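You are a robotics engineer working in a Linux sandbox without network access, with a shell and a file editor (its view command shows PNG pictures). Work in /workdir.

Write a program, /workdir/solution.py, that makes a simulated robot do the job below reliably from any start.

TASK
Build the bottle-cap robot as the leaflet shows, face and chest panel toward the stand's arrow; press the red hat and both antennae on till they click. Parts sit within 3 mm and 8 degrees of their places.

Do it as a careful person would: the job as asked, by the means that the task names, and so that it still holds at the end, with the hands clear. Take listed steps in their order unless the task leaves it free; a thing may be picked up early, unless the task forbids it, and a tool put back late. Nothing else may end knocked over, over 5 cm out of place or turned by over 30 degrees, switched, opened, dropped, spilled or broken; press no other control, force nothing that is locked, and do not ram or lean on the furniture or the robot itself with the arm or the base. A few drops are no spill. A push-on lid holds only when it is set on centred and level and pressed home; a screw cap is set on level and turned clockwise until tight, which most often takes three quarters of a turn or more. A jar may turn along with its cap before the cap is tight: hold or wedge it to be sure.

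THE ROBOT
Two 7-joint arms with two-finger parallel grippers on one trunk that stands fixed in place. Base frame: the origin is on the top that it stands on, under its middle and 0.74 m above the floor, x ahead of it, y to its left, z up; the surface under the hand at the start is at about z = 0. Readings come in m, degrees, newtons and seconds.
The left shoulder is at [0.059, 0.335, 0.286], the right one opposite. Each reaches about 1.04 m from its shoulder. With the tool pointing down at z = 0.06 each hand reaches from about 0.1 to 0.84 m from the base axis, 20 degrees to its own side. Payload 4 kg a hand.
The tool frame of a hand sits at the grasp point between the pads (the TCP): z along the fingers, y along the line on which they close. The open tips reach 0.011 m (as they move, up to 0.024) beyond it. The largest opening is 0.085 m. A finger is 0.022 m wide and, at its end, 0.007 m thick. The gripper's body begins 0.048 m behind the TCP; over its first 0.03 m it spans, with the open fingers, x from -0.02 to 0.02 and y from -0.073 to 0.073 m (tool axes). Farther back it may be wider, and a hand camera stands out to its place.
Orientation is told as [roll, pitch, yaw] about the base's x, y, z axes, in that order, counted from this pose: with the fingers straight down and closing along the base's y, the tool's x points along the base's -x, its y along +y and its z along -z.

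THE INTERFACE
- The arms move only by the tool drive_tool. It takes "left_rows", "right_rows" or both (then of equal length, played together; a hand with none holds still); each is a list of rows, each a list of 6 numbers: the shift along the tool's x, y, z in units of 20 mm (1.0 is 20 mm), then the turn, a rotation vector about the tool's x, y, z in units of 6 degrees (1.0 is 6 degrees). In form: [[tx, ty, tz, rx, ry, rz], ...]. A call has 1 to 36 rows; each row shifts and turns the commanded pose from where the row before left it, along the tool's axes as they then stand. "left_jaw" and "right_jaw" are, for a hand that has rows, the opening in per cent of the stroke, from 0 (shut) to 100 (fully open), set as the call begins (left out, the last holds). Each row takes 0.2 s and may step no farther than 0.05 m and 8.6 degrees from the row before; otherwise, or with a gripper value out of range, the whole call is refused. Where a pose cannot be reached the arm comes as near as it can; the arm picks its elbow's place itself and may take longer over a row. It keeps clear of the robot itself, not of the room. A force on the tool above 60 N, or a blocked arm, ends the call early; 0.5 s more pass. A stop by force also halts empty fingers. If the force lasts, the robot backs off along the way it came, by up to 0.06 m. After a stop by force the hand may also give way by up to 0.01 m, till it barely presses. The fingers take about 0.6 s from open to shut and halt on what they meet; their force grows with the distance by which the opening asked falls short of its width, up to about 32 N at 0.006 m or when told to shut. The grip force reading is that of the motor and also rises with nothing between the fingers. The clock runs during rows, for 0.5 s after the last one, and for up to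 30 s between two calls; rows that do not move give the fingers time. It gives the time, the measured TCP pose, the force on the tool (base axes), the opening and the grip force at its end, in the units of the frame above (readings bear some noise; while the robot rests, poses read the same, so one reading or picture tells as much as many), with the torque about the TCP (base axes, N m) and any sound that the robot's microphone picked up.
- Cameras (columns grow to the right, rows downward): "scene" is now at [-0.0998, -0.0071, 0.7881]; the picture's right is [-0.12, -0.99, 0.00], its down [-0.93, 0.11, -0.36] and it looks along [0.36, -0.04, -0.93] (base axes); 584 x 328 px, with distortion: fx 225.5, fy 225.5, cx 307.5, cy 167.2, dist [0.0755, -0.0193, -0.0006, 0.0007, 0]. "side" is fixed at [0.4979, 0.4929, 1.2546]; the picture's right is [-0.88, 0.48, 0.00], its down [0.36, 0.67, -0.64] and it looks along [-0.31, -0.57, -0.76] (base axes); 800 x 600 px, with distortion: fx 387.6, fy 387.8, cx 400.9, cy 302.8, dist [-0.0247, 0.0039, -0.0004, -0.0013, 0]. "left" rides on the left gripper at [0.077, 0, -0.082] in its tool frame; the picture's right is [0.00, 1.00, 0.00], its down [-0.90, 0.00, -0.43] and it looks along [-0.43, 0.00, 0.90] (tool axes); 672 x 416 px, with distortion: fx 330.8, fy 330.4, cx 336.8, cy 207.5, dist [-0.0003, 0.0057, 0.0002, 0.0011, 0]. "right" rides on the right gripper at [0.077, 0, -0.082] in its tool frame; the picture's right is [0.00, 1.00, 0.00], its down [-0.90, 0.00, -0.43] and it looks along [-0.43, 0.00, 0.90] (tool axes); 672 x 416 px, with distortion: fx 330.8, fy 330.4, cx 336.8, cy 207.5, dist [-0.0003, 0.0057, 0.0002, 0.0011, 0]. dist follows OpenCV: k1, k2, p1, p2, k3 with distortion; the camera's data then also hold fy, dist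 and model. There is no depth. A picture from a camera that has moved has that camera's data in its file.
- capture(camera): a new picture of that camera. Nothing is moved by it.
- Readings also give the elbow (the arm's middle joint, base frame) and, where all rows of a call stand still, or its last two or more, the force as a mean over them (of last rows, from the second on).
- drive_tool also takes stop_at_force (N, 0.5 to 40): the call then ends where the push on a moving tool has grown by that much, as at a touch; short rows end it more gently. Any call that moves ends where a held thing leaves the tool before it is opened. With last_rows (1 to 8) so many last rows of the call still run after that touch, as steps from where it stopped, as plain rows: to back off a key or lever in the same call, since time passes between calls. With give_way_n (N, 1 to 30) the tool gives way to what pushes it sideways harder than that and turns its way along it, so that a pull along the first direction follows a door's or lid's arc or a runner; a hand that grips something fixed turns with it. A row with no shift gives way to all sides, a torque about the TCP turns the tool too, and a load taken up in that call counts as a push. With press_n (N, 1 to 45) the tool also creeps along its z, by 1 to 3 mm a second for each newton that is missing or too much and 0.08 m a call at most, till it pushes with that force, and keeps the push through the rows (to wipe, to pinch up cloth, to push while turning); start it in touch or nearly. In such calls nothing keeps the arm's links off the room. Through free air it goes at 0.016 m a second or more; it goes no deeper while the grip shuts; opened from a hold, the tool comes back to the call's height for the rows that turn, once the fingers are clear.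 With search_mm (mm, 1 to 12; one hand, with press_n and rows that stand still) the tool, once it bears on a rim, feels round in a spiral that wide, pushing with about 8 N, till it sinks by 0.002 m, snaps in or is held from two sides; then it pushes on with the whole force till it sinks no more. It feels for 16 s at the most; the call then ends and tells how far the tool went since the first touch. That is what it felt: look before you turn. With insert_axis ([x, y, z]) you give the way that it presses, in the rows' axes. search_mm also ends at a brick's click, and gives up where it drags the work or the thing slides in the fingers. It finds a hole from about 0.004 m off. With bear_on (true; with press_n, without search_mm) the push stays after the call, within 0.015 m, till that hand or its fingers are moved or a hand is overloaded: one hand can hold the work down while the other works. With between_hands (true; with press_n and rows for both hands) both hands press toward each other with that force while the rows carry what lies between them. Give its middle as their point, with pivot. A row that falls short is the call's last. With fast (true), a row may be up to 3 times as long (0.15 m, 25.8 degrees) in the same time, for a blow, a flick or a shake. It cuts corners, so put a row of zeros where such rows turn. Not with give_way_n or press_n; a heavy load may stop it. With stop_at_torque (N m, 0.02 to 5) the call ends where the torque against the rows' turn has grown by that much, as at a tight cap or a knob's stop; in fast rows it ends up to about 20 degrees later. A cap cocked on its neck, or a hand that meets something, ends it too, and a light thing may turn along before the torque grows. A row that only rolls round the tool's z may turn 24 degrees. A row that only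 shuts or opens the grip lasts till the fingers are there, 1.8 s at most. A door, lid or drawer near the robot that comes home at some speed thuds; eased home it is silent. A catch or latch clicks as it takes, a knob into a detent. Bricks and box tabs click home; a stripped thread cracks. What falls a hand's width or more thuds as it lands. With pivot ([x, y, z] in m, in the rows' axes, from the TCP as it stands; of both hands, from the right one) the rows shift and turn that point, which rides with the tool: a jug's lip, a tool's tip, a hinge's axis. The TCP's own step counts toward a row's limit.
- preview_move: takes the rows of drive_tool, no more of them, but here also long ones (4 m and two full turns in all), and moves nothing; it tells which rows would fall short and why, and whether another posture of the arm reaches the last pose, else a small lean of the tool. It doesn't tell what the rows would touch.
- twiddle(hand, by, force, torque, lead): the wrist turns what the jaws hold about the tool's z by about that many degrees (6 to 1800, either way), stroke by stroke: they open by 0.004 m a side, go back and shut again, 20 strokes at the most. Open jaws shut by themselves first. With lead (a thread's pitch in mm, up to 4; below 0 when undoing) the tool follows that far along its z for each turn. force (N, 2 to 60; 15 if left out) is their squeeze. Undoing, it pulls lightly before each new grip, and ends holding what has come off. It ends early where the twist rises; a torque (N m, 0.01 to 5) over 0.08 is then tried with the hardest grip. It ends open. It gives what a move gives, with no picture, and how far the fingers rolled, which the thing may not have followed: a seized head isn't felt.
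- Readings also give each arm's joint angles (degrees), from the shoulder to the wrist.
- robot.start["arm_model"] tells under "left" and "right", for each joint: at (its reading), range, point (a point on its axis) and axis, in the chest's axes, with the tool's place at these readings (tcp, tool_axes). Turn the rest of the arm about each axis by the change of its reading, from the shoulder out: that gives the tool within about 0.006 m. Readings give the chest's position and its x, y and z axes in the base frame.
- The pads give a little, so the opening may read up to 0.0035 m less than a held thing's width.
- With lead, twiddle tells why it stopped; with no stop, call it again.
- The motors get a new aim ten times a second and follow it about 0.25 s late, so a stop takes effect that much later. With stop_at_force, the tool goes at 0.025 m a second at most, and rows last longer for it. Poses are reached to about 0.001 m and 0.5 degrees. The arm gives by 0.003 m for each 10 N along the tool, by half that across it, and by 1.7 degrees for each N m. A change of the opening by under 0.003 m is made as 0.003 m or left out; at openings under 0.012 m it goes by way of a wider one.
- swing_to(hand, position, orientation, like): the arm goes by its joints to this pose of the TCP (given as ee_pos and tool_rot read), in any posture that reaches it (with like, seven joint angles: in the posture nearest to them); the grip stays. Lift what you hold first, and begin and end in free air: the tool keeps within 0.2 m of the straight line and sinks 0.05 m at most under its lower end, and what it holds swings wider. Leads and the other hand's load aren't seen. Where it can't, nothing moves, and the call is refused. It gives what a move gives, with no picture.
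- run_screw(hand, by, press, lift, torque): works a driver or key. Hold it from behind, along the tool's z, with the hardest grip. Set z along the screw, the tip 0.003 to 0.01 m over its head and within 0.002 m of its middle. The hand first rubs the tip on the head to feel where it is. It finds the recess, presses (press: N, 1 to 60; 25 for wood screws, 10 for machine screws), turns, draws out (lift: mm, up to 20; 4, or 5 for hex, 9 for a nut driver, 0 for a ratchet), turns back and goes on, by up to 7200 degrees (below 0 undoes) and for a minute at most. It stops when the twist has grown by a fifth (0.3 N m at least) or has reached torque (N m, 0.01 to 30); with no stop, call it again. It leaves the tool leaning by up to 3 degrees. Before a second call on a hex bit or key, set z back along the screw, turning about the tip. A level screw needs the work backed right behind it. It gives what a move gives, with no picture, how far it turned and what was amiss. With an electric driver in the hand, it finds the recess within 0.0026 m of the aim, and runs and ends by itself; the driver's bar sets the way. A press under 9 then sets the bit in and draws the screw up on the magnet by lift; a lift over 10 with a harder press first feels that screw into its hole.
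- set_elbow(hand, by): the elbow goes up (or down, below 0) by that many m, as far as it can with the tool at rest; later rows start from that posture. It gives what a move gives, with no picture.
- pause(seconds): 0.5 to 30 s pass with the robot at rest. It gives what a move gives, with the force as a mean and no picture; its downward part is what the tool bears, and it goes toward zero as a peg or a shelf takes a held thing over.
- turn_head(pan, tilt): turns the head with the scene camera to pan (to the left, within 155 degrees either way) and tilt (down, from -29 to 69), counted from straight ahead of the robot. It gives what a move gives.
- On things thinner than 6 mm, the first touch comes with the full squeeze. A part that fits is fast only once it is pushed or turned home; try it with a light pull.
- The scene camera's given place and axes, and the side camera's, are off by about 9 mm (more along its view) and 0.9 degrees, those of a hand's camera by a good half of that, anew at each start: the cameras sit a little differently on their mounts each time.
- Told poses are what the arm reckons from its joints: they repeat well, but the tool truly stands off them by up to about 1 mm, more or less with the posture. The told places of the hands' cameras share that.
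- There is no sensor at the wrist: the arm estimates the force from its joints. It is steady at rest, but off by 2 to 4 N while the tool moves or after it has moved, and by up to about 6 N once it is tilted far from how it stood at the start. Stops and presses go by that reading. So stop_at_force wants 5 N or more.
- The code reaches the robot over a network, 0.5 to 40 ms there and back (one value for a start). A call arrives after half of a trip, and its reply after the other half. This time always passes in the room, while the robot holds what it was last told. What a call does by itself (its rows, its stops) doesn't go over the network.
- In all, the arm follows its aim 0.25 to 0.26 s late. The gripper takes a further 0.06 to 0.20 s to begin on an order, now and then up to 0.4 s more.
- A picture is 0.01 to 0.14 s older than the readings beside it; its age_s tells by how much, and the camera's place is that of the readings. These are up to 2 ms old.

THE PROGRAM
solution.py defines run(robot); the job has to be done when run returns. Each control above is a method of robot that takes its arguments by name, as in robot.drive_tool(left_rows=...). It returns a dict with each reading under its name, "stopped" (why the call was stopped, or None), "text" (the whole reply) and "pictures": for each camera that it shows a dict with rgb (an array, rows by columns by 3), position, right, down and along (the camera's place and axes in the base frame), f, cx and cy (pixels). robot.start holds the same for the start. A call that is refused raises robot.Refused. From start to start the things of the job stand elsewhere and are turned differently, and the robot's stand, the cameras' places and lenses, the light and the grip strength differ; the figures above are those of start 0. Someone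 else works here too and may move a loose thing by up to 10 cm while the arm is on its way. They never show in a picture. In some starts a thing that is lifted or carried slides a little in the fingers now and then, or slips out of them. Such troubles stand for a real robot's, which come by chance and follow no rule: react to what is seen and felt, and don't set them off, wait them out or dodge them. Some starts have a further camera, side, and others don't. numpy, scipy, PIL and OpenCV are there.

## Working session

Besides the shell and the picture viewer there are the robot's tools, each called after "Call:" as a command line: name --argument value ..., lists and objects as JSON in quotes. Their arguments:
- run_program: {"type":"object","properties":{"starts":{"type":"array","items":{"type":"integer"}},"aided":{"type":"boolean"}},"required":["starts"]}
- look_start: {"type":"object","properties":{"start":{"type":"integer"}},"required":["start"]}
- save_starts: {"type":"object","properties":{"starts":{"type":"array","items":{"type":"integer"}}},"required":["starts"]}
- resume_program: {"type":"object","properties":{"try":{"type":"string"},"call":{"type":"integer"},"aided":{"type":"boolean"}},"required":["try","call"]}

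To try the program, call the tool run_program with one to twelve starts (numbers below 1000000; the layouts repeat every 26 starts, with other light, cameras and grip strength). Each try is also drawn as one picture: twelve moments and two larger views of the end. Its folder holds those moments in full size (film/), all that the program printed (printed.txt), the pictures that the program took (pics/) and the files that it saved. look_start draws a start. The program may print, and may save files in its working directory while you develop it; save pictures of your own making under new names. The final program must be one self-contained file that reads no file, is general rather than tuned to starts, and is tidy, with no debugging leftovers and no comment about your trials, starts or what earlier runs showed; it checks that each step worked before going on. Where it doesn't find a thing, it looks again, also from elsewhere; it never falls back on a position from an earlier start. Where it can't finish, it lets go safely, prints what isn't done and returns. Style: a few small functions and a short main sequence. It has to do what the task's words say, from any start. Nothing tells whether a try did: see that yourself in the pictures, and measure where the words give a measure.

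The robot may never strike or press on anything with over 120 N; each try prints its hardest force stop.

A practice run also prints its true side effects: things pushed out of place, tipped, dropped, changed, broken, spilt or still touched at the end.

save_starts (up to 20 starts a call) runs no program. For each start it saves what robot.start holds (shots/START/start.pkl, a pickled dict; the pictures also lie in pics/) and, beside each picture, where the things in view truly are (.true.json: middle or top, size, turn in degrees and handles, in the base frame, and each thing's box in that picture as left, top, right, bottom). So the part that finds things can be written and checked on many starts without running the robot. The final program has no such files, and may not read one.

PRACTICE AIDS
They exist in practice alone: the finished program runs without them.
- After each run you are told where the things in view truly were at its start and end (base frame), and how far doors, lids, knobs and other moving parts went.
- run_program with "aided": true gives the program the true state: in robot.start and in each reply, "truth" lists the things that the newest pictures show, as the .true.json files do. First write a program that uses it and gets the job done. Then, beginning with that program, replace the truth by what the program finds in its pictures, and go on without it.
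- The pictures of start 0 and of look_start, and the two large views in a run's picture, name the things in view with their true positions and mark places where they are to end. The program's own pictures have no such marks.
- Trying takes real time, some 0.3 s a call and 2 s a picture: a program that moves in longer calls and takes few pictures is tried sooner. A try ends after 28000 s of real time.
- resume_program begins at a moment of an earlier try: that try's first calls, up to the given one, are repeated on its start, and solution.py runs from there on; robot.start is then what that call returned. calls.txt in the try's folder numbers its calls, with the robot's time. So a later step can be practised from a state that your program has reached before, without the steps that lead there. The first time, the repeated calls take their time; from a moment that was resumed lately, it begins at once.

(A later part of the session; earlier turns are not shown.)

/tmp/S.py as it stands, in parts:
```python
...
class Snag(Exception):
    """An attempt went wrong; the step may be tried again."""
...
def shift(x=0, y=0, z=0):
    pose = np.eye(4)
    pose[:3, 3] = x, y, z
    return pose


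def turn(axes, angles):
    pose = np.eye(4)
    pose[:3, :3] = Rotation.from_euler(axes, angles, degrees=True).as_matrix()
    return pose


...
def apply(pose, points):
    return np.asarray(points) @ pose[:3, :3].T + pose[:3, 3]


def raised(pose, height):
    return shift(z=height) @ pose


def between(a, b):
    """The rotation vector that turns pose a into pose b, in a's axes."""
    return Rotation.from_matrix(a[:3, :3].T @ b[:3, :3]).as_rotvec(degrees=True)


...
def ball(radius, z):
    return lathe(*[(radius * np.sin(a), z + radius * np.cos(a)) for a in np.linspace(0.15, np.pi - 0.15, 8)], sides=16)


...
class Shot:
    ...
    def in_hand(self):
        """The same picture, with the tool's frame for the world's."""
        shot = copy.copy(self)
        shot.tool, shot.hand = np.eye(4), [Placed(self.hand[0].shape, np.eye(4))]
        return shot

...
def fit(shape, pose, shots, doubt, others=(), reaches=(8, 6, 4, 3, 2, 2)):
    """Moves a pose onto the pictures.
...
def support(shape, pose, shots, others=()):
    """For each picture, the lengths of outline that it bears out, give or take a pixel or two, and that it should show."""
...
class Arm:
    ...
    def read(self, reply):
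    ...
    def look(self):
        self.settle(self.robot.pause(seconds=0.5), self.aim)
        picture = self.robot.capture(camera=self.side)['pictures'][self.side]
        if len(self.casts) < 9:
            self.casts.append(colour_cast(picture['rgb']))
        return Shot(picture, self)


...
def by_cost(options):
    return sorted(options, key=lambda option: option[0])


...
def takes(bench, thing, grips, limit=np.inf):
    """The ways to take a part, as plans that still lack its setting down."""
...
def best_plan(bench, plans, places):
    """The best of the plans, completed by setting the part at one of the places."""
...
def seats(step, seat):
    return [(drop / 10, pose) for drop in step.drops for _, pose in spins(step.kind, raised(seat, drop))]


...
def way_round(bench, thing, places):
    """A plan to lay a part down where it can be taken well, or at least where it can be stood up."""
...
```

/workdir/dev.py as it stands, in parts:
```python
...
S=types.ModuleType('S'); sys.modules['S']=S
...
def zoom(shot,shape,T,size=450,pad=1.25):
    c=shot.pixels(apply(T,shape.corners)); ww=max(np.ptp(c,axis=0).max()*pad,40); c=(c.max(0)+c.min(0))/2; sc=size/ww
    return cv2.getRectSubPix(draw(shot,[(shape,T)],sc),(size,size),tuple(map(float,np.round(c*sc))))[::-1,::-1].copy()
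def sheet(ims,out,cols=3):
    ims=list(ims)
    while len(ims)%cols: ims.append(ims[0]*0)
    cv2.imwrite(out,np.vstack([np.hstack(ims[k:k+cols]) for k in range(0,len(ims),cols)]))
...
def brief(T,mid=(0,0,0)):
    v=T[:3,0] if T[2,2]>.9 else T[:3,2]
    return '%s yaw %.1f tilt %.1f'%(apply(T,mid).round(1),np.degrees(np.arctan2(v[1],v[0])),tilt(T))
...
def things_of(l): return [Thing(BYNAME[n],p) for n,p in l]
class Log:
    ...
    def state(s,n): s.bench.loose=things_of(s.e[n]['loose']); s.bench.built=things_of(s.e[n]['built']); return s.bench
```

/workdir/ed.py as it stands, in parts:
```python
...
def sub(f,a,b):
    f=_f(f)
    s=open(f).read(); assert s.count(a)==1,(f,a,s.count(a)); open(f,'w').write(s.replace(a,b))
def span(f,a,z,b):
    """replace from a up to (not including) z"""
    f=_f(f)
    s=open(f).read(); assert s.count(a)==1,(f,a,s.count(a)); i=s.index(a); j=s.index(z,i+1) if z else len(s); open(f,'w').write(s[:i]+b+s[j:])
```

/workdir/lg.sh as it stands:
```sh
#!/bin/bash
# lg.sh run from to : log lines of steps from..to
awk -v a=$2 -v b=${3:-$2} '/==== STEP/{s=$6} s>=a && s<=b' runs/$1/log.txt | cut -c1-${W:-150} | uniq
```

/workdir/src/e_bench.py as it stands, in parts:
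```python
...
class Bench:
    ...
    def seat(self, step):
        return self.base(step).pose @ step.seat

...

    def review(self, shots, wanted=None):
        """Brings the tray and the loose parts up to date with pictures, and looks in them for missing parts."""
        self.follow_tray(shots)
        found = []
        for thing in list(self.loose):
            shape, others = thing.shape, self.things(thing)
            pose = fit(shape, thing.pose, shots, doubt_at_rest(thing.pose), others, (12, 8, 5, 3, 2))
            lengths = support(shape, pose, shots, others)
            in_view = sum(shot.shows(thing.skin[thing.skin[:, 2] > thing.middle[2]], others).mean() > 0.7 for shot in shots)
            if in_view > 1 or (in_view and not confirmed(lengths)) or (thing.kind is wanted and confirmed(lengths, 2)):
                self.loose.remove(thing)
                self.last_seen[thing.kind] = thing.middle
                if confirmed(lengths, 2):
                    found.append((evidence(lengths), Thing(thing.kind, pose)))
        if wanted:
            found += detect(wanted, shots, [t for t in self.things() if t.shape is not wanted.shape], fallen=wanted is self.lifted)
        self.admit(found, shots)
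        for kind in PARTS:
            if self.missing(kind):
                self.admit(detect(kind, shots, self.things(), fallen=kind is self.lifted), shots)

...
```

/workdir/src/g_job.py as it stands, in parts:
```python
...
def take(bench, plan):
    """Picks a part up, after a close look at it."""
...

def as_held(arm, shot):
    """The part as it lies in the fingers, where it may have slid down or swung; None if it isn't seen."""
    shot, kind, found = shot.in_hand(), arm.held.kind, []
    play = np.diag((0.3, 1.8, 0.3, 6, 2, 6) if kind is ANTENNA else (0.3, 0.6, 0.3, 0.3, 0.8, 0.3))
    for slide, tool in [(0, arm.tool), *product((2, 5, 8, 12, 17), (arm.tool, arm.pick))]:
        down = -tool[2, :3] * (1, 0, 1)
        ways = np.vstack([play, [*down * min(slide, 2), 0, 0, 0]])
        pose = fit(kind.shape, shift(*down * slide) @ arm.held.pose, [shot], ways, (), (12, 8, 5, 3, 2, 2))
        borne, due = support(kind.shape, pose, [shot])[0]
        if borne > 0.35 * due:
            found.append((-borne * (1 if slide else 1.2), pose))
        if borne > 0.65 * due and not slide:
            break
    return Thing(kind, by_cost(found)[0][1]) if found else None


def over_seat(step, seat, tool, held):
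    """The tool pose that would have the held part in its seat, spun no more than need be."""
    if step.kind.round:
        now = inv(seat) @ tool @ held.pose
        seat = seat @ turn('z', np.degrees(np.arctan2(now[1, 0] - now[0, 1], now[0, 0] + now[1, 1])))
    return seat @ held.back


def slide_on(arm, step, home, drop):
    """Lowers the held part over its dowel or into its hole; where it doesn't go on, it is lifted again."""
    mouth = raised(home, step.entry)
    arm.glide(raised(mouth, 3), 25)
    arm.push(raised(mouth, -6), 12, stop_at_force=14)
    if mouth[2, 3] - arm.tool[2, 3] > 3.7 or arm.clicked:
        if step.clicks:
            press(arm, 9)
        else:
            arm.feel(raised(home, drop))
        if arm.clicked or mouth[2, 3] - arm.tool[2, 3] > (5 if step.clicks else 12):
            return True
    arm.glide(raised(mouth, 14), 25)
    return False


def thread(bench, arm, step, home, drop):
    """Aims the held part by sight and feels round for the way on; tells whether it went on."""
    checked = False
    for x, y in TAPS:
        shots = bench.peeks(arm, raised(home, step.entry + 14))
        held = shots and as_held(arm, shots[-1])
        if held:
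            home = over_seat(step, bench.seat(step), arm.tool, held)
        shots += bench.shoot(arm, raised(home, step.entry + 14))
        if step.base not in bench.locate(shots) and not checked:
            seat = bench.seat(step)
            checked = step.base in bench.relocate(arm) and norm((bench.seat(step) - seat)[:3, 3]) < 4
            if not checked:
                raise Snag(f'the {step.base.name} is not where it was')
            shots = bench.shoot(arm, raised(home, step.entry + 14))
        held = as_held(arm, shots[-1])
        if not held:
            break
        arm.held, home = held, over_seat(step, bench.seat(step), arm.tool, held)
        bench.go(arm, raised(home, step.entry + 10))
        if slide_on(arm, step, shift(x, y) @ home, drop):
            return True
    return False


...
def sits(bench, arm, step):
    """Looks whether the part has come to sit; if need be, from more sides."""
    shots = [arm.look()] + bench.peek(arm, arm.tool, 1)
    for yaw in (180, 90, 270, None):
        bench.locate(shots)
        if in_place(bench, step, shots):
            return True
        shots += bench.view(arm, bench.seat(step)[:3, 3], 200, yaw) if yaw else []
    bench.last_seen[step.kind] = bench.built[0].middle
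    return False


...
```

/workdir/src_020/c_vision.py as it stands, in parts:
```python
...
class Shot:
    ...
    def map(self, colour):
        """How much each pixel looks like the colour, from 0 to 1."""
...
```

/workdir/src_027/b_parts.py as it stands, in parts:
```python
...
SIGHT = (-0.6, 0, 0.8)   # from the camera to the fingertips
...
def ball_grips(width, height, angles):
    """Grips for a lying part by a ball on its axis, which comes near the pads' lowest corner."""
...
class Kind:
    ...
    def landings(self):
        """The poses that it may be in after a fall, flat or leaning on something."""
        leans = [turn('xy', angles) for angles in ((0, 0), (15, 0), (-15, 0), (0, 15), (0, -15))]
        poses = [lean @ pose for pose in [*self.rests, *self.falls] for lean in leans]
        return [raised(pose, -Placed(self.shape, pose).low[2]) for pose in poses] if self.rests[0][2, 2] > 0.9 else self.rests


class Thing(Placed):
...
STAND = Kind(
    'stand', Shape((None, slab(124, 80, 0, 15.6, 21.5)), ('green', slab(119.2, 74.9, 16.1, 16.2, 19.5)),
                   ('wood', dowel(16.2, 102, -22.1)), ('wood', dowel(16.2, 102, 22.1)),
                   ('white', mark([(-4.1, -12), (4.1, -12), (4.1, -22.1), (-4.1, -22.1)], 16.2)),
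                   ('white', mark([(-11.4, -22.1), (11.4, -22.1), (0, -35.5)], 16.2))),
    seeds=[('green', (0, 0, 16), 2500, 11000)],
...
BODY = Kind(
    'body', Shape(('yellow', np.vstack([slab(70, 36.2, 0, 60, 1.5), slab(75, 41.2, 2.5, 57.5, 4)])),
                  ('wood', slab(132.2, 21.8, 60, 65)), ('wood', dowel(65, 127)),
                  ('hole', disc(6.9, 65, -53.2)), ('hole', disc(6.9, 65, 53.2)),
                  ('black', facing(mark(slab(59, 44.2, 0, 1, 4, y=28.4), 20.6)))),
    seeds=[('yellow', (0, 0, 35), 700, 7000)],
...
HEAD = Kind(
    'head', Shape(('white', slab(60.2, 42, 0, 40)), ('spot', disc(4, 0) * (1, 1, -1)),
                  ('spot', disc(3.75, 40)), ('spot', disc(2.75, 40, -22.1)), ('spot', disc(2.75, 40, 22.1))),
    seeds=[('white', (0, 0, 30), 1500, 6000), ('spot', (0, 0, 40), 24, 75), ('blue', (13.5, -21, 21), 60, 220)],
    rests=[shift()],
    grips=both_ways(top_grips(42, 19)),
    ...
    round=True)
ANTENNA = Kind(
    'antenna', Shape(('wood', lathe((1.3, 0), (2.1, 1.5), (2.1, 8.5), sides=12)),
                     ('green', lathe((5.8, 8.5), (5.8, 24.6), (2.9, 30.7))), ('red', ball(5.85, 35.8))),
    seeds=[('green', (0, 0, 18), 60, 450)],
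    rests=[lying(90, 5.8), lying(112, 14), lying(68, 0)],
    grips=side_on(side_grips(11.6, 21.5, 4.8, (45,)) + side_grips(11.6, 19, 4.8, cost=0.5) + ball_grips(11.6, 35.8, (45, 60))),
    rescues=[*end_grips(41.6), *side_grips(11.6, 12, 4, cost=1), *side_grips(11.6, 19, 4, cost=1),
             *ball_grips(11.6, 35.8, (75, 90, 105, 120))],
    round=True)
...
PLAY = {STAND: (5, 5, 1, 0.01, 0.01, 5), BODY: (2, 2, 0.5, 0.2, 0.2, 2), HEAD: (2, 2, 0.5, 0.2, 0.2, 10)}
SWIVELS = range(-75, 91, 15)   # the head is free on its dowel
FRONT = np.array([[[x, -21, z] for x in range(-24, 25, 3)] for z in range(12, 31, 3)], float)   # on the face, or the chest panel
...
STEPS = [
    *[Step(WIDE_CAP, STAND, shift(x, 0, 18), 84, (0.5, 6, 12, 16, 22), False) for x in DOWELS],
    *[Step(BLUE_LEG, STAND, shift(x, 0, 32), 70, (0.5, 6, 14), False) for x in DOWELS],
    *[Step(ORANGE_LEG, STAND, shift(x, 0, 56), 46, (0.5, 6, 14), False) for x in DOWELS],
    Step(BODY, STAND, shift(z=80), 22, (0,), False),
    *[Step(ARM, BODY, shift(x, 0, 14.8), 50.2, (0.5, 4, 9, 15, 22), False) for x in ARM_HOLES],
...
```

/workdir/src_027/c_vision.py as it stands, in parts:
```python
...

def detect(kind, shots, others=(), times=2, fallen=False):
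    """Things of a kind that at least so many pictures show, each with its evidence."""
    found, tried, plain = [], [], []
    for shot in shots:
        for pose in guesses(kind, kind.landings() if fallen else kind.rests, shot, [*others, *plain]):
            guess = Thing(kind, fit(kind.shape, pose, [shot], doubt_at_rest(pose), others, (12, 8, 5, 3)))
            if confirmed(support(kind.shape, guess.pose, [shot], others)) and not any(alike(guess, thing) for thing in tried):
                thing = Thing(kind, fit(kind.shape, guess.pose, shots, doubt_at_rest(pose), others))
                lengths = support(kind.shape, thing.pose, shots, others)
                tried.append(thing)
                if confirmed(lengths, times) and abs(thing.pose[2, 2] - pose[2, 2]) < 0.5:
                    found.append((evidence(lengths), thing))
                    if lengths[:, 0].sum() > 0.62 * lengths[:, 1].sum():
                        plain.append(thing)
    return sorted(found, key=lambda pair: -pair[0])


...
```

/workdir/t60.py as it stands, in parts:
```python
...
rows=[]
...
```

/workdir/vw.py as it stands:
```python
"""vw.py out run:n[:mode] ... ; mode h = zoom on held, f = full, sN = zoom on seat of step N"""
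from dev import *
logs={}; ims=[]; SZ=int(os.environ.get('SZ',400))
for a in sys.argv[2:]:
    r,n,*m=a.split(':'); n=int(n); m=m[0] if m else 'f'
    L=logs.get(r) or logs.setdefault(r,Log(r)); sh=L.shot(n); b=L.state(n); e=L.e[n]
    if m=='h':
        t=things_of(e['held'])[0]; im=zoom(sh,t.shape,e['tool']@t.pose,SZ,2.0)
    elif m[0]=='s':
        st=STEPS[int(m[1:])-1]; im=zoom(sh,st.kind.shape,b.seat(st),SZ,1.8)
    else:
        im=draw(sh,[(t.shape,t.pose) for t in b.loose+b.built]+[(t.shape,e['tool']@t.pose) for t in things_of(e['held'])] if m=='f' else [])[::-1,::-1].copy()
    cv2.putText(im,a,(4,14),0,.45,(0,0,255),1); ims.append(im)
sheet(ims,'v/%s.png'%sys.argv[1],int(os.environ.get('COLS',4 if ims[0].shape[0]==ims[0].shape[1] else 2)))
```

View /workdir/v/a.png

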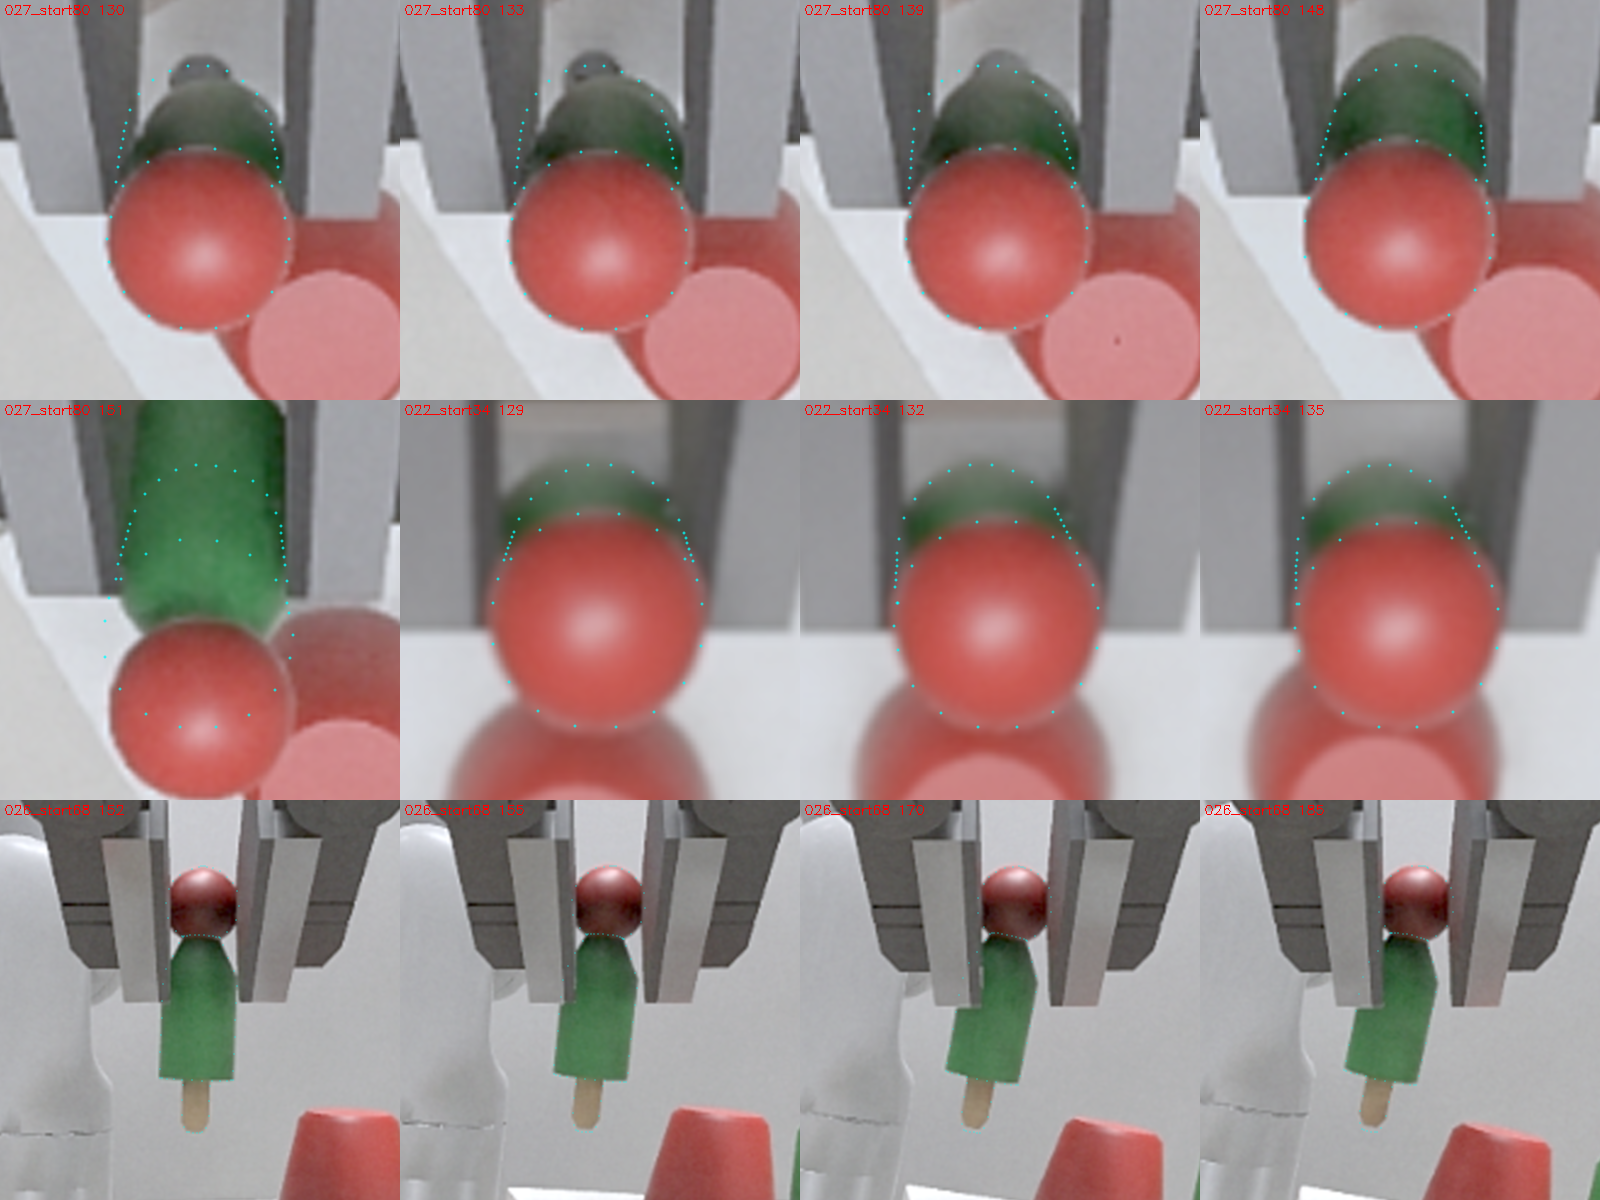

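```bash
cd /workdir; W=200 ./lg.sh 026_start68 14 14 | grep  'head \[\|locate' | cut -c1-120 | sed -n 1,16p;  W=200 ./lg.sh 026_start68 14 14 | grep  'head \[\|locate' | cut -c1-120 | tail -12; python vw.py a 026_start68:150:f 026_start68:151:f 026_start68:152:f 026_start68:154:f 026_start68:186:f 026_start68:187:f
```

```text
[717 1145s #153] locate [150, 151, 152] ['body', 'head']
       head [262.7  37.8 156.5] yaw -148.2 tilt 0.3 0.48/60 0.44/48 0.68/228
[730 1158s #156] locate [153, 154, 155] ['body', 'head']
       head [262.9  38.6 156.6] yaw -148.9 tilt 0.4 0.51/62 0.53/55 0.70/223
[743 1170s #159] locate [156, 157, 158] ['head']
       head [262.8  38.5 156.7] yaw -149.9 tilt 0.4 0.52/56 0.50/53 0.71/225
[756 1182s #162] locate [159, 160, 161] ['head']
       head [263.1  38.6 156.5] yaw -150.9 tilt 0.4 0.53/56 0.49/47 0.72/223
[769 1194s #165] locate [162, 163, 164] ['head']
       head [263.4  38.8 156.5] yaw -151.4 tilt 0.4 0.57/54 0.52/50 0.73/225
[782 1206s #168] locate [165, 166, 167] ['head']
       head [263.4  38.7 156.6] yaw -152.4 tilt 0.4 0.57/54 0.52/49 0.72/226
[795 1218s #171] locate [168, 169, 170] ['head']
       head [263.9  38.6 156.5] yaw -153.3 tilt 0.3 0.59/54 0.52/49 0.72/225
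[808 1230s #174] locate [171, 172, 173] ['head']
       head [263.6  38.5 156.6] yaw -153.9 tilt 0.3 0.58/58 0.55/50 0.72/225
[860 1278s #186] locate [183, 184, 185] ['head']
       head [264.1  38.7 156.6] yaw -156.1 tilt 0.3 0.59/55 0.51/50 0.71/221
[873 1290s #189] locate [186, 187, 188] ['head']
       head [264.2  38.7 156.6] yaw -156.9 tilt 0.3 0.59/54 0.57/48 0.71/219
[981 1532s #207] locate [204, 205, 206] ['head']
       head [260.9  38.7 157.4] yaw -158.7 tilt 0.1 0.76/97 0.68/148 0.68/177
[994 1544s #209] locate [207, 208] ['body', 'head']
       head [261.6  38.7 156.9] yaw -159.3 tilt 0.2 0.67/173 0.55/159
[1003 1570s #212] locate [209, 210, 211] ['stand', 'body', 'head']
       head [262.5  40.1 155.3] yaw -159.6 tilt 0.3 0.56/130 0.69/108 0.56/121
[1024 1622s #215] locate [212, 213, 214] ['stand', 'head']
       head [262.4  40.7 154.9] yaw -150.0 tilt 0.3 0.62/126 0.67/103 0.61/125
```

View /workdir/v/a.png

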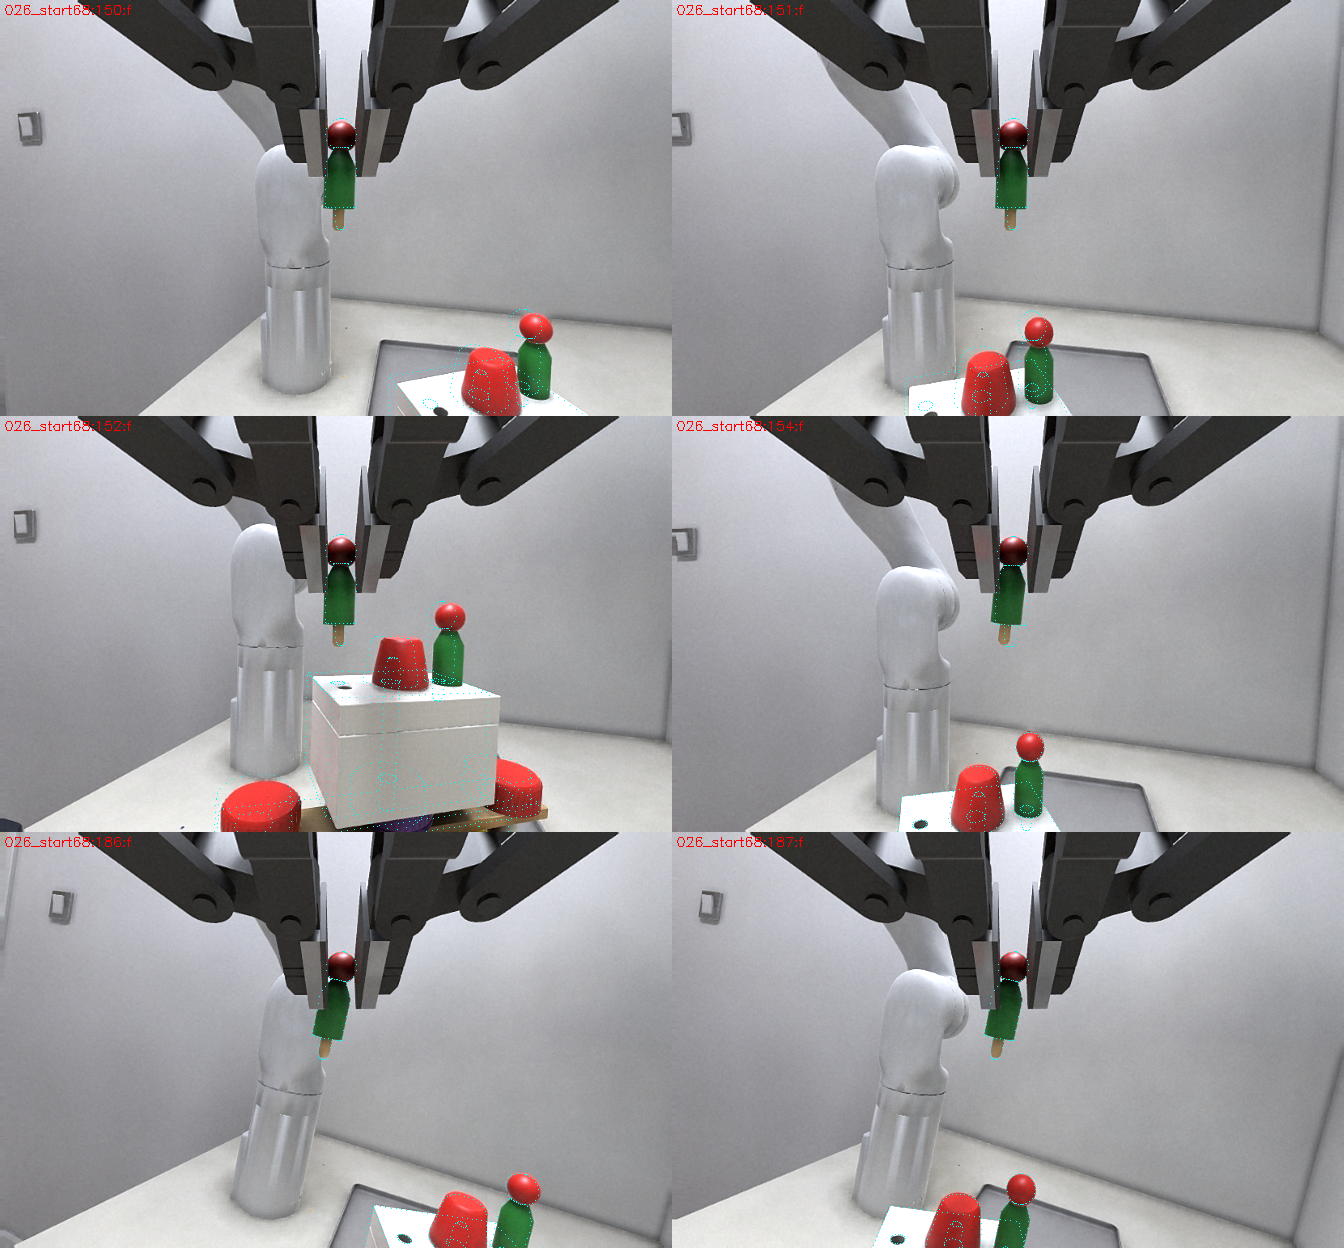

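```bash
cd /workdir; cat >> t60.py <<'E'
c=collections.defaultdict(list)
for r in rows:
    v=[float(x) for x in re.findall(r'-?\d+\.\d*',r[7])][:7]
    c[(float(round(r[0],1)),tuple(map(float,np.round(r[6][[0,2]]/4)*4)))].append(v)
for k,v in sorted(c.items()):
    v=np.array(v); print(k,len(v),'mean',v.mean(0).round(1),'sd',v.std(0).round(1),'max',abs(v).max(0))
pickle.dump(rows,open('/tmp/rows.pkl','wb'))
E
python t60.py | tail -10
```

```text
(-0.6, (20.0, 20.0)) 4 mean [-0.   0.2  0.   0.1  0.6 -0.4  0.6] sd [0.2 0.1 0.1 0.1 0.8 0.5 0.1] max [0.3  0.2  0.2  0.3  1.8  1.1  0.72]
(-0.4, (16.0, 28.0)) 1 mean [ 0.9 -0.1  0.6  0.3  0.5 -0.1  0.8] sd [0. 0. 0. 0. 0. 0. 0.] max [0.9  0.1  0.6  0.3  0.5  0.1  0.75]
(-0.1, (24.0, 40.0)) 8 mean [-0.   0.   0.1 -0.3  0.7  0.3  0.9] sd [0.3 0.3 0.2 1.  0.7 1.5 0. ] max [0.5  0.5  0.4  1.7  1.7  3.1  0.92]
(0.1, (8.0, 36.0)) 32 mean [-0.   0.1  0.1 -0.   0.5 -0.   0.8] sd [0.3 0.2 0.3 0.2 0.5 0.2 0.1] max [0.7  0.5  0.6  0.7  1.7  0.6  0.93]
(0.1, (16.0, 48.0)) 9 mean [ 0.1 -0.1  0.1 -0.  -0.2 -0.8  0.9] sd [0.2 0.5 0.2 1.8 0.5 1.7 0.1] max [0.3  1.4  0.4  4.4  0.9  4.6  0.96]
(0.6, (-20.0, 20.0)) 9 mean [-0.  -0.  -0.  -0.1 -0.4 -0.1  0.9] sd [0.3 0.3 0.2 0.2 0.6 0.5 0.1] max [0.5  0.7  0.4  0.5  1.2  1.1  0.94]
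(0.8, (-16.0, 28.0)) 17 mean [-0.1  0.1 -0.1 -0.1 -0.5  0.1  0.8] sd [0.1 0.3 0.1 0.4 0.6 0.2 0. ] max [0.4  0.7  0.2  0.7  1.7  0.6  0.86]
(0.9, (-24.0, 40.0)) 12 mean [ 0.  -0.1 -0.   0.3 -0.5  0.4  0.9] sd [0.2 1.  0.2 1.8 0.9 3.6 0.1] max [0.4  2.5  0.4  4.7  1.6  9.   0.98]
(1.0, (-16.0, 48.0)) 1 mean [ 0.4  0.   0.3  1.  -0.3  1.   0.8] sd [0. 0. 0. 0. 0. 0. 0.] max [0.4  0.   0.3  1.   0.3  1.   0.82]
(1.0, (-8.0, 36.0)) 10 mean [ 0.1  0.1 -0.  -0.  -0.4  0.1  0.7] sd [0.2 0.4 0.1 0.9 1.2 0.9 0. ] max [0.4  0.9  0.2  1.8  2.7  1.9  0.72]
```

```bash
cd /workdir; cp -r src src_027b; cat ed.py; cat > /tmp/e.py <<'E'
import sys; sys.path.insert(0,'/workdir')
from ed import *
span('src/g_job.py','def as_held(arm, shot):','def over_seat','''def shifts_in_hand(arm, pivot):
    """How a held part may have slid down, or swung about a point: each move with the ways in which it is unsure."""
    for slide, tool in product((2, 5, 8, 12, 17), (arm.tool, arm.pick)):
        down = -tool[2, :3] * (1, 0, 1)
        yield shift(*down * slide), [[*down * 2, 0, 0, 0]]
    for angle in (-30, -20, -10, 10, 20, 30) if arm.held.kind is ANTENNA else ():
        yield shift(*pivot) @ turn('y', angle) @ shift(*-pivot), np.diag((1, 0, 1, 0, 5, 0))[::2]


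def as_held(arm, shot):
    """The part as it lies in the fingers now; None if it isn't seen."""
    shot, held, found = shot.in_hand(), arm.held, []
    pivot, play = held.middle, np.diag((0.3, 0.6, 0.3, 0.3, 0.8, 0.3))
    if held.kind is ANTENNA and abs(apply(held.pose, KNOB)[0]) < 11:   # a ball between the pads can turn every way
        pivot, play = apply(held.pose, KNOB), np.diag((0.3, 1.8, 0.3, 6, 2, 6))
    for move, ways in [(np.eye(4), []), *shifts_in_hand(arm, pivot)]:
        pose = fit(held.shape, move @ held.pose, [shot], np.array([*play, *ways]), (), (12, 8, 5, 3, 2, 2))
        borne, due = support(held.shape, pose, [shot])[0]
        if borne > 0.35 * due:
            found.append((-borne * (1 if len(ways) else 1.2), pose))
        if borne > 0.65 * due and not len(ways):
            break
    return Thing(held.kind, by_cost(found)[0][1]) if found else None


''')
sub('src/b_parts.py',"ANTENNA = Kind(","KNOB = (0, 0, 35.8)   # the middle of an antenna's ball\nANTENNA = Kind(")
sub('src/b_parts.py',"ball(5.85, 35.8)","ball(5.85, KNOB[2])")
sub('src/b_parts.py',"ball_grips(11.6, 35.8, (45, 60))","ball_grips(11.6, KNOB[2], (45, 60))")
sub('src/b_parts.py',"ball_grips(11.6, 35.8, (75,","ball_grips(11.6, KNOB[2], (75,")
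E
python /tmp/e.py; sed -i 's/np.diag((1, 0, 1, 0, 5, 0))\[::2\]/np.diag((1, 0, 1, 0, 5, 0))/' src/g_job.py
cat > t62.py <<'E'
from dev import *
import re
old=types.ModuleType('O'); exec(''.join(open(f).read() for f in sorted(glob.glob('/workdir/src_027b/g_*.py'))),{**S.__dict__},old.__dict__) if 0 else None
G=dict(S.__dict__); exec(open('/workdir/src_027b/g_job.py').read(),G); old_as_held=G['as_held']
def one(name):
    L=Log(name); out=[]
    for n,e in enumerate(L.e):
        if e['held'] and e['held'][0][0]=='antenna' and e['stack'][-2:]==['thread','shoot']:
            sh=L.shot(n); a=L.arms[e['side']]; a.tool=e['tool']; a.held=things_of(e['held'])[0]
            tk=[x for x in L.e[:n] if not x['held']][-1]; a.pick=tk['tool']
            h0,h1=old_as_held(a,sh),as_held(a,sh)
            f=lambda h: None if not h else ((h.pose[:3,3]-a.held.pose[:3,3]).round(1).tolist(),between(np.eye(4),h.pose@a.held.back).round(0).tolist(),support(h.shape,h.pose,[sh.in_hand()])[0].round(0).tolist())
            if not h0 or not h1 or norm(h0.pose[:3,3]-h1.pose[:3,3])>0.6: out.append((name,n,round(float(-(a.held.pose[:3,2]@np.array(SIGHT))),2),f(h0),f(h1)))
            a.held=None; L.cache.clear()
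    return out
if __name__=='__main__':
    from multiprocessing import Pool
    names=[d[5:] for d in sorted(glob.glob('runs/02[2-7]_*')) if os.path.exists(d+'/log.pkl')]
    for o in Pool(os.cpu_count()).imap(one,names):
        for l in o: print(*l)
E
nproc; time OMP_NUM_THREADS=1 python t62.py
```

```text
def _f(f): return f if '/' in f else '/workdir/src/'+f+('' if f.endswith('.py') else '.py')
def sub(f,a,b):
    f=_f(f)
    s=open(f).read(); assert s.count(a)==1,(f,a,s.count(a)); open(f,'w').write(s.replace(a,b))
def span(f,a,z,b):
    """replace from a up to (not including) z"""
    f=_f(f)
    s=open(f).read(); assert s.count(a)==1,(f,a,s.count(a)); i=s.index(a); j=s.index(z,i+1) if z else len(s); open(f,'w').write(s[:i]+b+s[j:])
2
022_start34 129 0.99 ([0.1, -1.4, 0.1], [2.0, 1.0, 2.0], [32.0, 48.0]) ([-0.4, 0.2, -0.3], [0.0, -0.0, 0.0], [31.0, 47.0])
022_start34 132 0.99 ([-0.5, 1.6, -0.5], [-1.0, -1.0, -2.0], [30.0, 47.0]) ([-0.0, 0.0, -0.1], [-0.0, -0.0, -0.0], [30.0, 48.0])
025_start57 135 0.99 ([0.3, 0.1, 0.1], [1.0, 1.0, 1.0], [27.0, 47.0]) ([2.0, 0.6, -0.0], [0.0, 3.0, 0.0], [31.0, 49.0])
025_start60 133 0.99 ([0.3, 1.0, 0.3], [-1.0, 2.0, -2.0], [29.0, 42.0]) ([-0.3, -0.1, -0.2], [-0.0, 0.0, -0.0], [28.0, 42.0])
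026_start69 151 -0.6 ([2.0, -0.7, -1.9], [-0.0, 5.0, 1.0], [29.0, 54.0]) ([0.9, -0.8, 0.0], [-0.0, 5.0, -0.0], [28.0, 43.0])
027_start80 130 0.99 ([-0.3, 1.7, -0.6], [-2.0, -3.0, -1.0], [33.0, 49.0]) ([0.4, 0.4, 0.1], [0.0, -1.0, 0.0], [32.0, 48.0])
027_start80 145 0.98 ([0.5, -0.8, 0.4], [1.0, 1.0, 1.0], [34.0, 49.0]) ([0.1, -0.0, 0.1], [-0.0, -0.0, -0.0], [33.0, 50.0])
027_start80 151 0.99 ([2.6, -1.6, 2.8], [2.0, -2.0, 2.0], [30.0, 52.0]) ([-6.8, -0.1, -10.4], [0.0, -30.0, 0.0], [42.0, 54.0])
real	0m8.988s
user	0m14.958s
sys	0m1.347s
```

```bash
cd /workdir; cat > t61.py <<'E'
from t62 import *
ims=[]
for r,ns in (('025_start57',(135,)),('026_start69',(151,)),('027_start80',(130,151)),('025_start60',(133,)),('022_start34',(129,))):
    L=Log(r)
    for n in ns:
        sh=L.shot(n); e=L.e[n]; a=L.arms[e['side']]; a.tool=e['tool']; a.pick=e['tool']; a.held=things_of(e['held'])[0]
        hs=[f(a,sh) or a.held for f in (old_as_held,as_held)]
        sh.rgb=np.clip(sh.rgb,0,4)**.55
        for h,t in zip(hs,('old','new')):
            im=zoom(sh.in_hand(),h.shape,h.pose,400,1.5); cv2.putText(im,'%s %d %s'%(r,n,t),(4,14),0,.45,(0,0,255),1); ims.append(im)
        a.held=None
sheet(ims,'v/a.png',4)
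E
python t61.py
```

```text
(no output)
```

View /workdir/v/a.png

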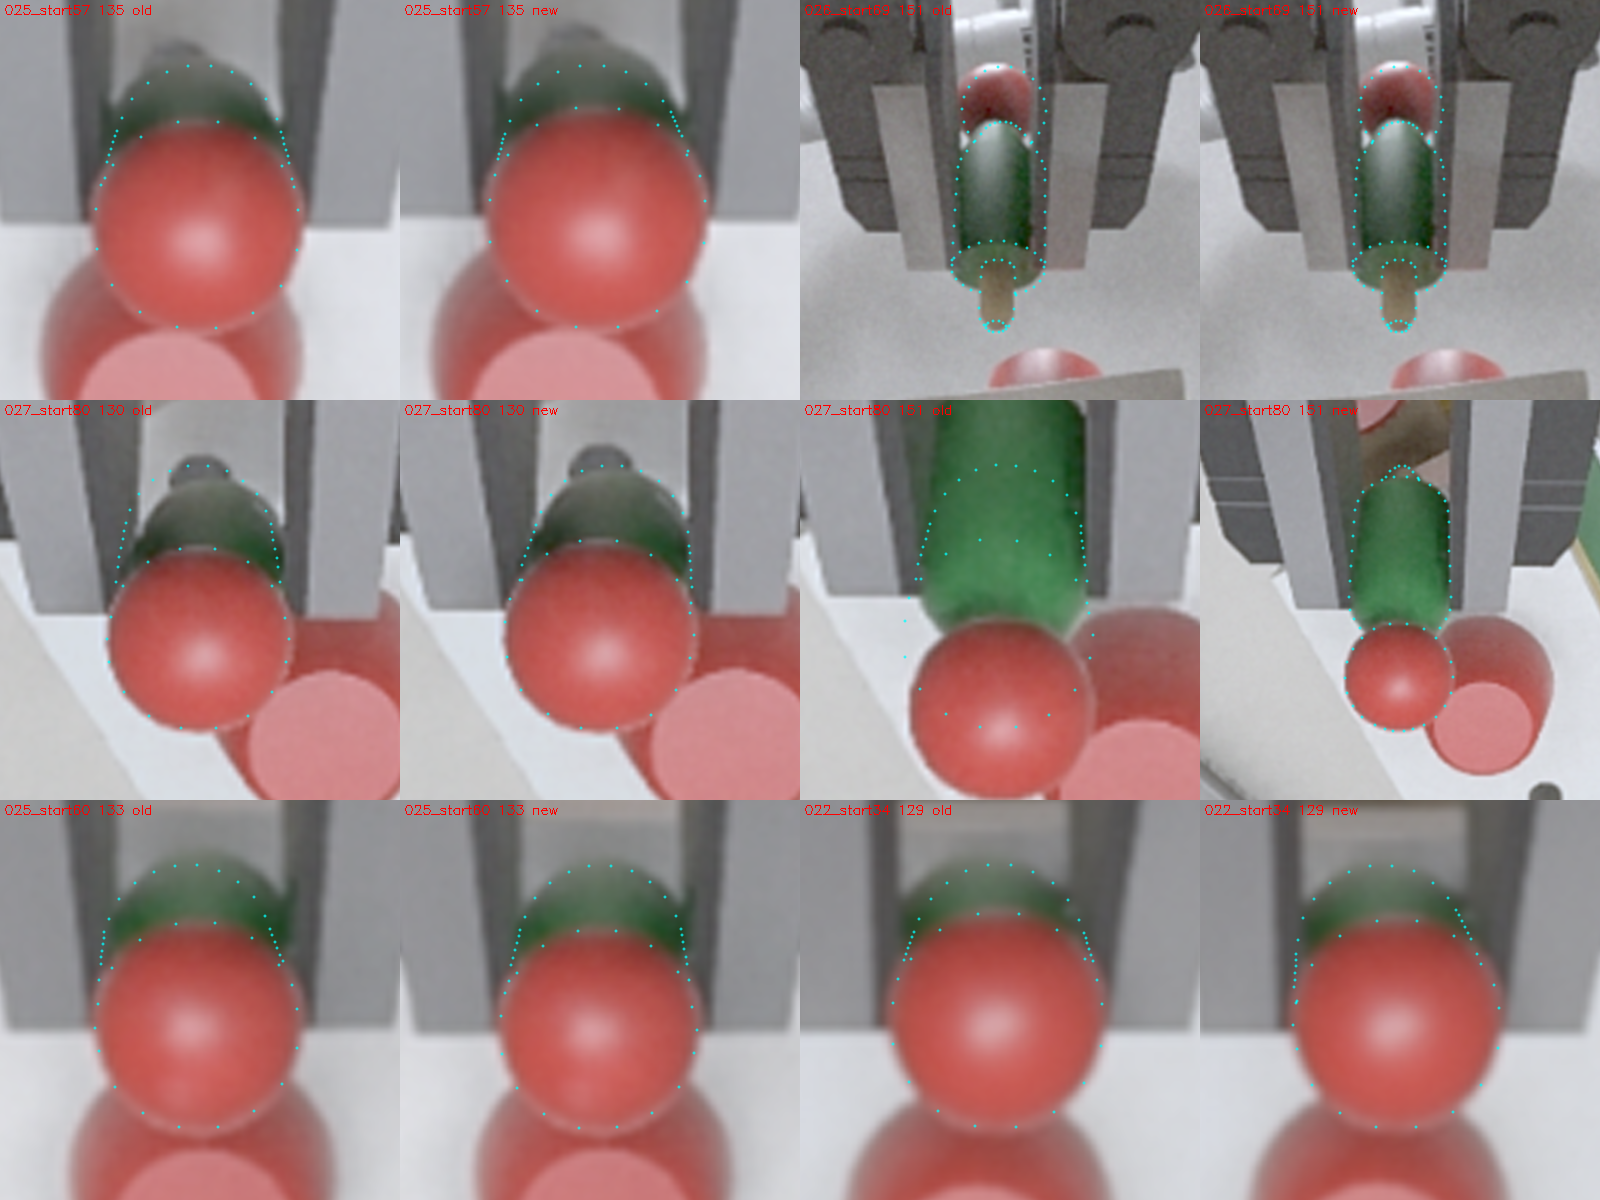

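```bash
cd /workdir; cat > /tmp/e.py <<'E'
import sys; sys.path.insert(0,'/workdir')
from ed import *
sub('src/g_job.py',"(-30, -20, -10, 10, 20, 30)","(-35, -27, -19, -11, 11, 19, 27, 35)")
sub('src/g_job.py',"np.diag((1, 0, 1, 0, 5, 0))","np.diag((0.5, 0, 0.5, 0, 1.5, 0))")
E
python /tmp/e.py; OMP_NUM_THREADS=1 python t62.py
```

```text
022_start34 129 0.99 ([0.1, -1.4, 0.1], [2.0, 1.0, 2.0], [32.0, 48.0]) ([-0.4, 0.2, -0.3], [0.0, -0.0, 0.0], [31.0, 47.0])
022_start34 132 0.99 ([-0.5, 1.6, -0.5], [-1.0, -1.0, -2.0], [30.0, 47.0]) ([-0.0, 0.0, -0.1], [-0.0, -0.0, -0.0], [30.0, 48.0])
025_start57 135 0.99 ([0.3, 0.1, 0.1], [1.0, 1.0, 1.0], [27.0, 47.0]) ([-0.0, 0.6, -0.2], [0.0, -0.0, 0.0], [26.0, 47.0])
025_start60 133 0.99 ([0.3, 1.0, 0.3], [-1.0, 2.0, -2.0], [29.0, 42.0]) ([-0.3, -0.1, -0.2], [-0.0, 0.0, -0.0], [28.0, 42.0])
026_start69 151 -0.6 ([2.0, -0.7, -1.9], [-0.0, 5.0, 1.0], [29.0, 54.0]) ([1.2, -0.8, -2.0], [0.0, 8.0, 0.0], [26.0, 45.0])
027_start80 130 0.99 ([-0.3, 1.7, -0.6], [-2.0, -3.0, -1.0], [33.0, 49.0]) ([0.4, 0.4, 0.1], [0.0, -1.0, 0.0], [32.0, 48.0])
027_start80 145 0.98 ([0.5, -0.8, 0.4], [1.0, 1.0, 1.0], [34.0, 49.0]) ([0.1, -0.0, 0.1], [-0.0, -0.0, -0.0], [33.0, 50.0])
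027_start80 151 0.99 ([2.6, -1.6, 2.8], [2.0, -2.0, 2.0], [30.0, 52.0]) ([-6.7, -0.1, -10.2], [0.0, -29.0, 0.0], [41.0, 54.0])
```

```bash
cd /workdir; cat > /tmp/e.py <<'E'
import sys; sys.path.insert(0,'/workdir')
from ed import *
sub('src/c_vision.py',"others=(), times=2, fallen=False):","others=(), times=2, rests=None):")
sub('src/c_vision.py',"kind.landings() if fallen else kind.rests, shot","rests or kind.rests, shot")
sub('src/b_parts.py',"SWIVELS =","LEDGES = {STAND: 16, BODY: 65, HEAD: 40}   # the heights of their flat tops\nSWIVELS =")
sub('src/e_bench.py',"fallen=wanted is self.lifted)","rests=self.rests(wanted))")
sub('src/e_bench.py',"fallen=kind is self.lifted)","rests=self.rests(kind))")
sub('src/e_bench.py',"    def review(self,",'''    def rests(self, kind):
        """How a part may lie; one that has been lifted may have fallen any way up, and a small one onto what is built."""
        if kind is not self.lifted:
            return kind.rests
        ledges = [thing.pose[2, 3] + LEDGES[thing.kind] for thing in self.built if thing.kind in LEDGES and kind.round]
        return [raised(pose, height) for height in (0, *ledges) for pose in kind.landings()]

    def review(self,''')
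sub('src/g_job.py',"    bench.last_seen[step.kind] = bench.built[0].middle\n","    bench.review(shots)\n    bench.last_seen[step.kind] = bench.built[0].middle\n")
sub('src/g_job.py',"def slide_on(",'''def keeled_over(arm):
    """Whether a held antenna has swung in the fingers instead of going into its hole."""
    if arm.held.kind is not ANTENNA:
        return False
    held = as_held(arm, arm.look())
    return not held or (arm.tool @ held.pose)[2, 2] < np.cos(np.radians(15))


def slide_on(''')
sub('src/g_job.py',"if arm.clicked or mouth[2, 3] - arm.tool[2, 3] > (5 if step.clicks else 12):","if arm.clicked or (mouth[2, 3] - arm.tool[2, 3] > (5 if step.clicks else 12) and not keeled_over(arm)):")
sub('src/g_job.py',"""        arm.held, home = held, over_seat(step, bench.seat(step), arm.tool, held)
""","""        arm.held, home = held, over_seat(step, bench.seat(step), arm.tool, held)
        if norm(between(planned, home)[:2]) > 15:
            raise Snag(f'the {step.kind.name} has swung in the fingers')
""")
sub('src/g_job.py',"    checked = False\n","    planned, checked = home, False\n")
E
python /tmp/e.py; cat > t63.py <<'E'
from dev import *
L=Log('027_start80')
for ns in ((152,153,154,155,156),(157,158,159),(160,161,162),(163,164,165),(166,167,168)):
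    b=L.state(157); b.lifted=ANTENNA; t=time.time(); b.review([L.shot(n) for n in ns]); print(ns,'%.1fs'%(time.time()-t),[brief(t.pose,t.shape.middle) for t in b.loose])
b=L.state(157); b.review([L.shot(n) for n in range(152,157)]); b.ceiling=14
b.cap_tray=np.mean([p[:2,3] for k,p in L.e[19]['loose'] if 'cap' in k or 'leg' in k],axis=0)
th=[t for t in b.loose if t.middle[2]>100][0]; step=STEPS[12]; places=seats(step,b.seat(step))
for p in by_cost(takes(b,th,[*ANTENNA.grips,*ANTENNA.rescues]))[:8]: print(p.cost,p.arm.side,np.degrees(np.arccos(-p.take.tool[2,2])),p.grip.width)
print(best_plan(b,takes(b,th,ANTENNA.grips),places).cost, way_round(b,th,places).cost)
sheet([zoom(L.shot(n),th.shape,th.pose,400,2.5) for n in (152,153,154,155,156,157,158,159)],'v/a.png',4)
E
OMP_NUM_THREADS=1 python t63.py
```

```text
(152, 153, 154, 155, 156) 2.3s ['[ 319.2 -362.     4.1] yaw 102.2 tilt 90.7', '[ 368.1 -181.6  202.3] yaw 101.8 tilt 90.2']
(157, 158, 159) 1.0s ['[ 321.5 -359.3    9.5] yaw 101.1 tilt 89.3', '[ 367.9 -181.7  202.9] yaw 102.3 tilt 89.3']
(160, 161, 162) 0.7s ['[ 321.5 -359.3    9.5] yaw 101.1 tilt 89.3']
(163, 164, 165) 1.0s ['[ 321.5 -359.3    9.5] yaw 101.1 tilt 89.3', '[ 368.4 -182.7  203.2] yaw 101.8 tilt 90.4']
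(166, 167, 168) 1.7s ['[ 321.5 -359.3    9.5] yaw 101.1 tilt 89.3']
3.0233529637900247 right 0.1659576449194714 41.6
3.5232647309726755 right 0.1659576449194714 41.6
3.8594434636537294 left 0.1659576449194714 41.6
4.025361544150169 right 0.1659576449194714 41.6
4.359366583744304 left 0.1659576449194714 41.6
4.507856642407724 right 0.1659576449194714 41.6
4.609443463653714 left 0.1659576449194714 41.6
4.861440827475663 left 0.1659576449194714 41.6
inf 9.08340764470501
```

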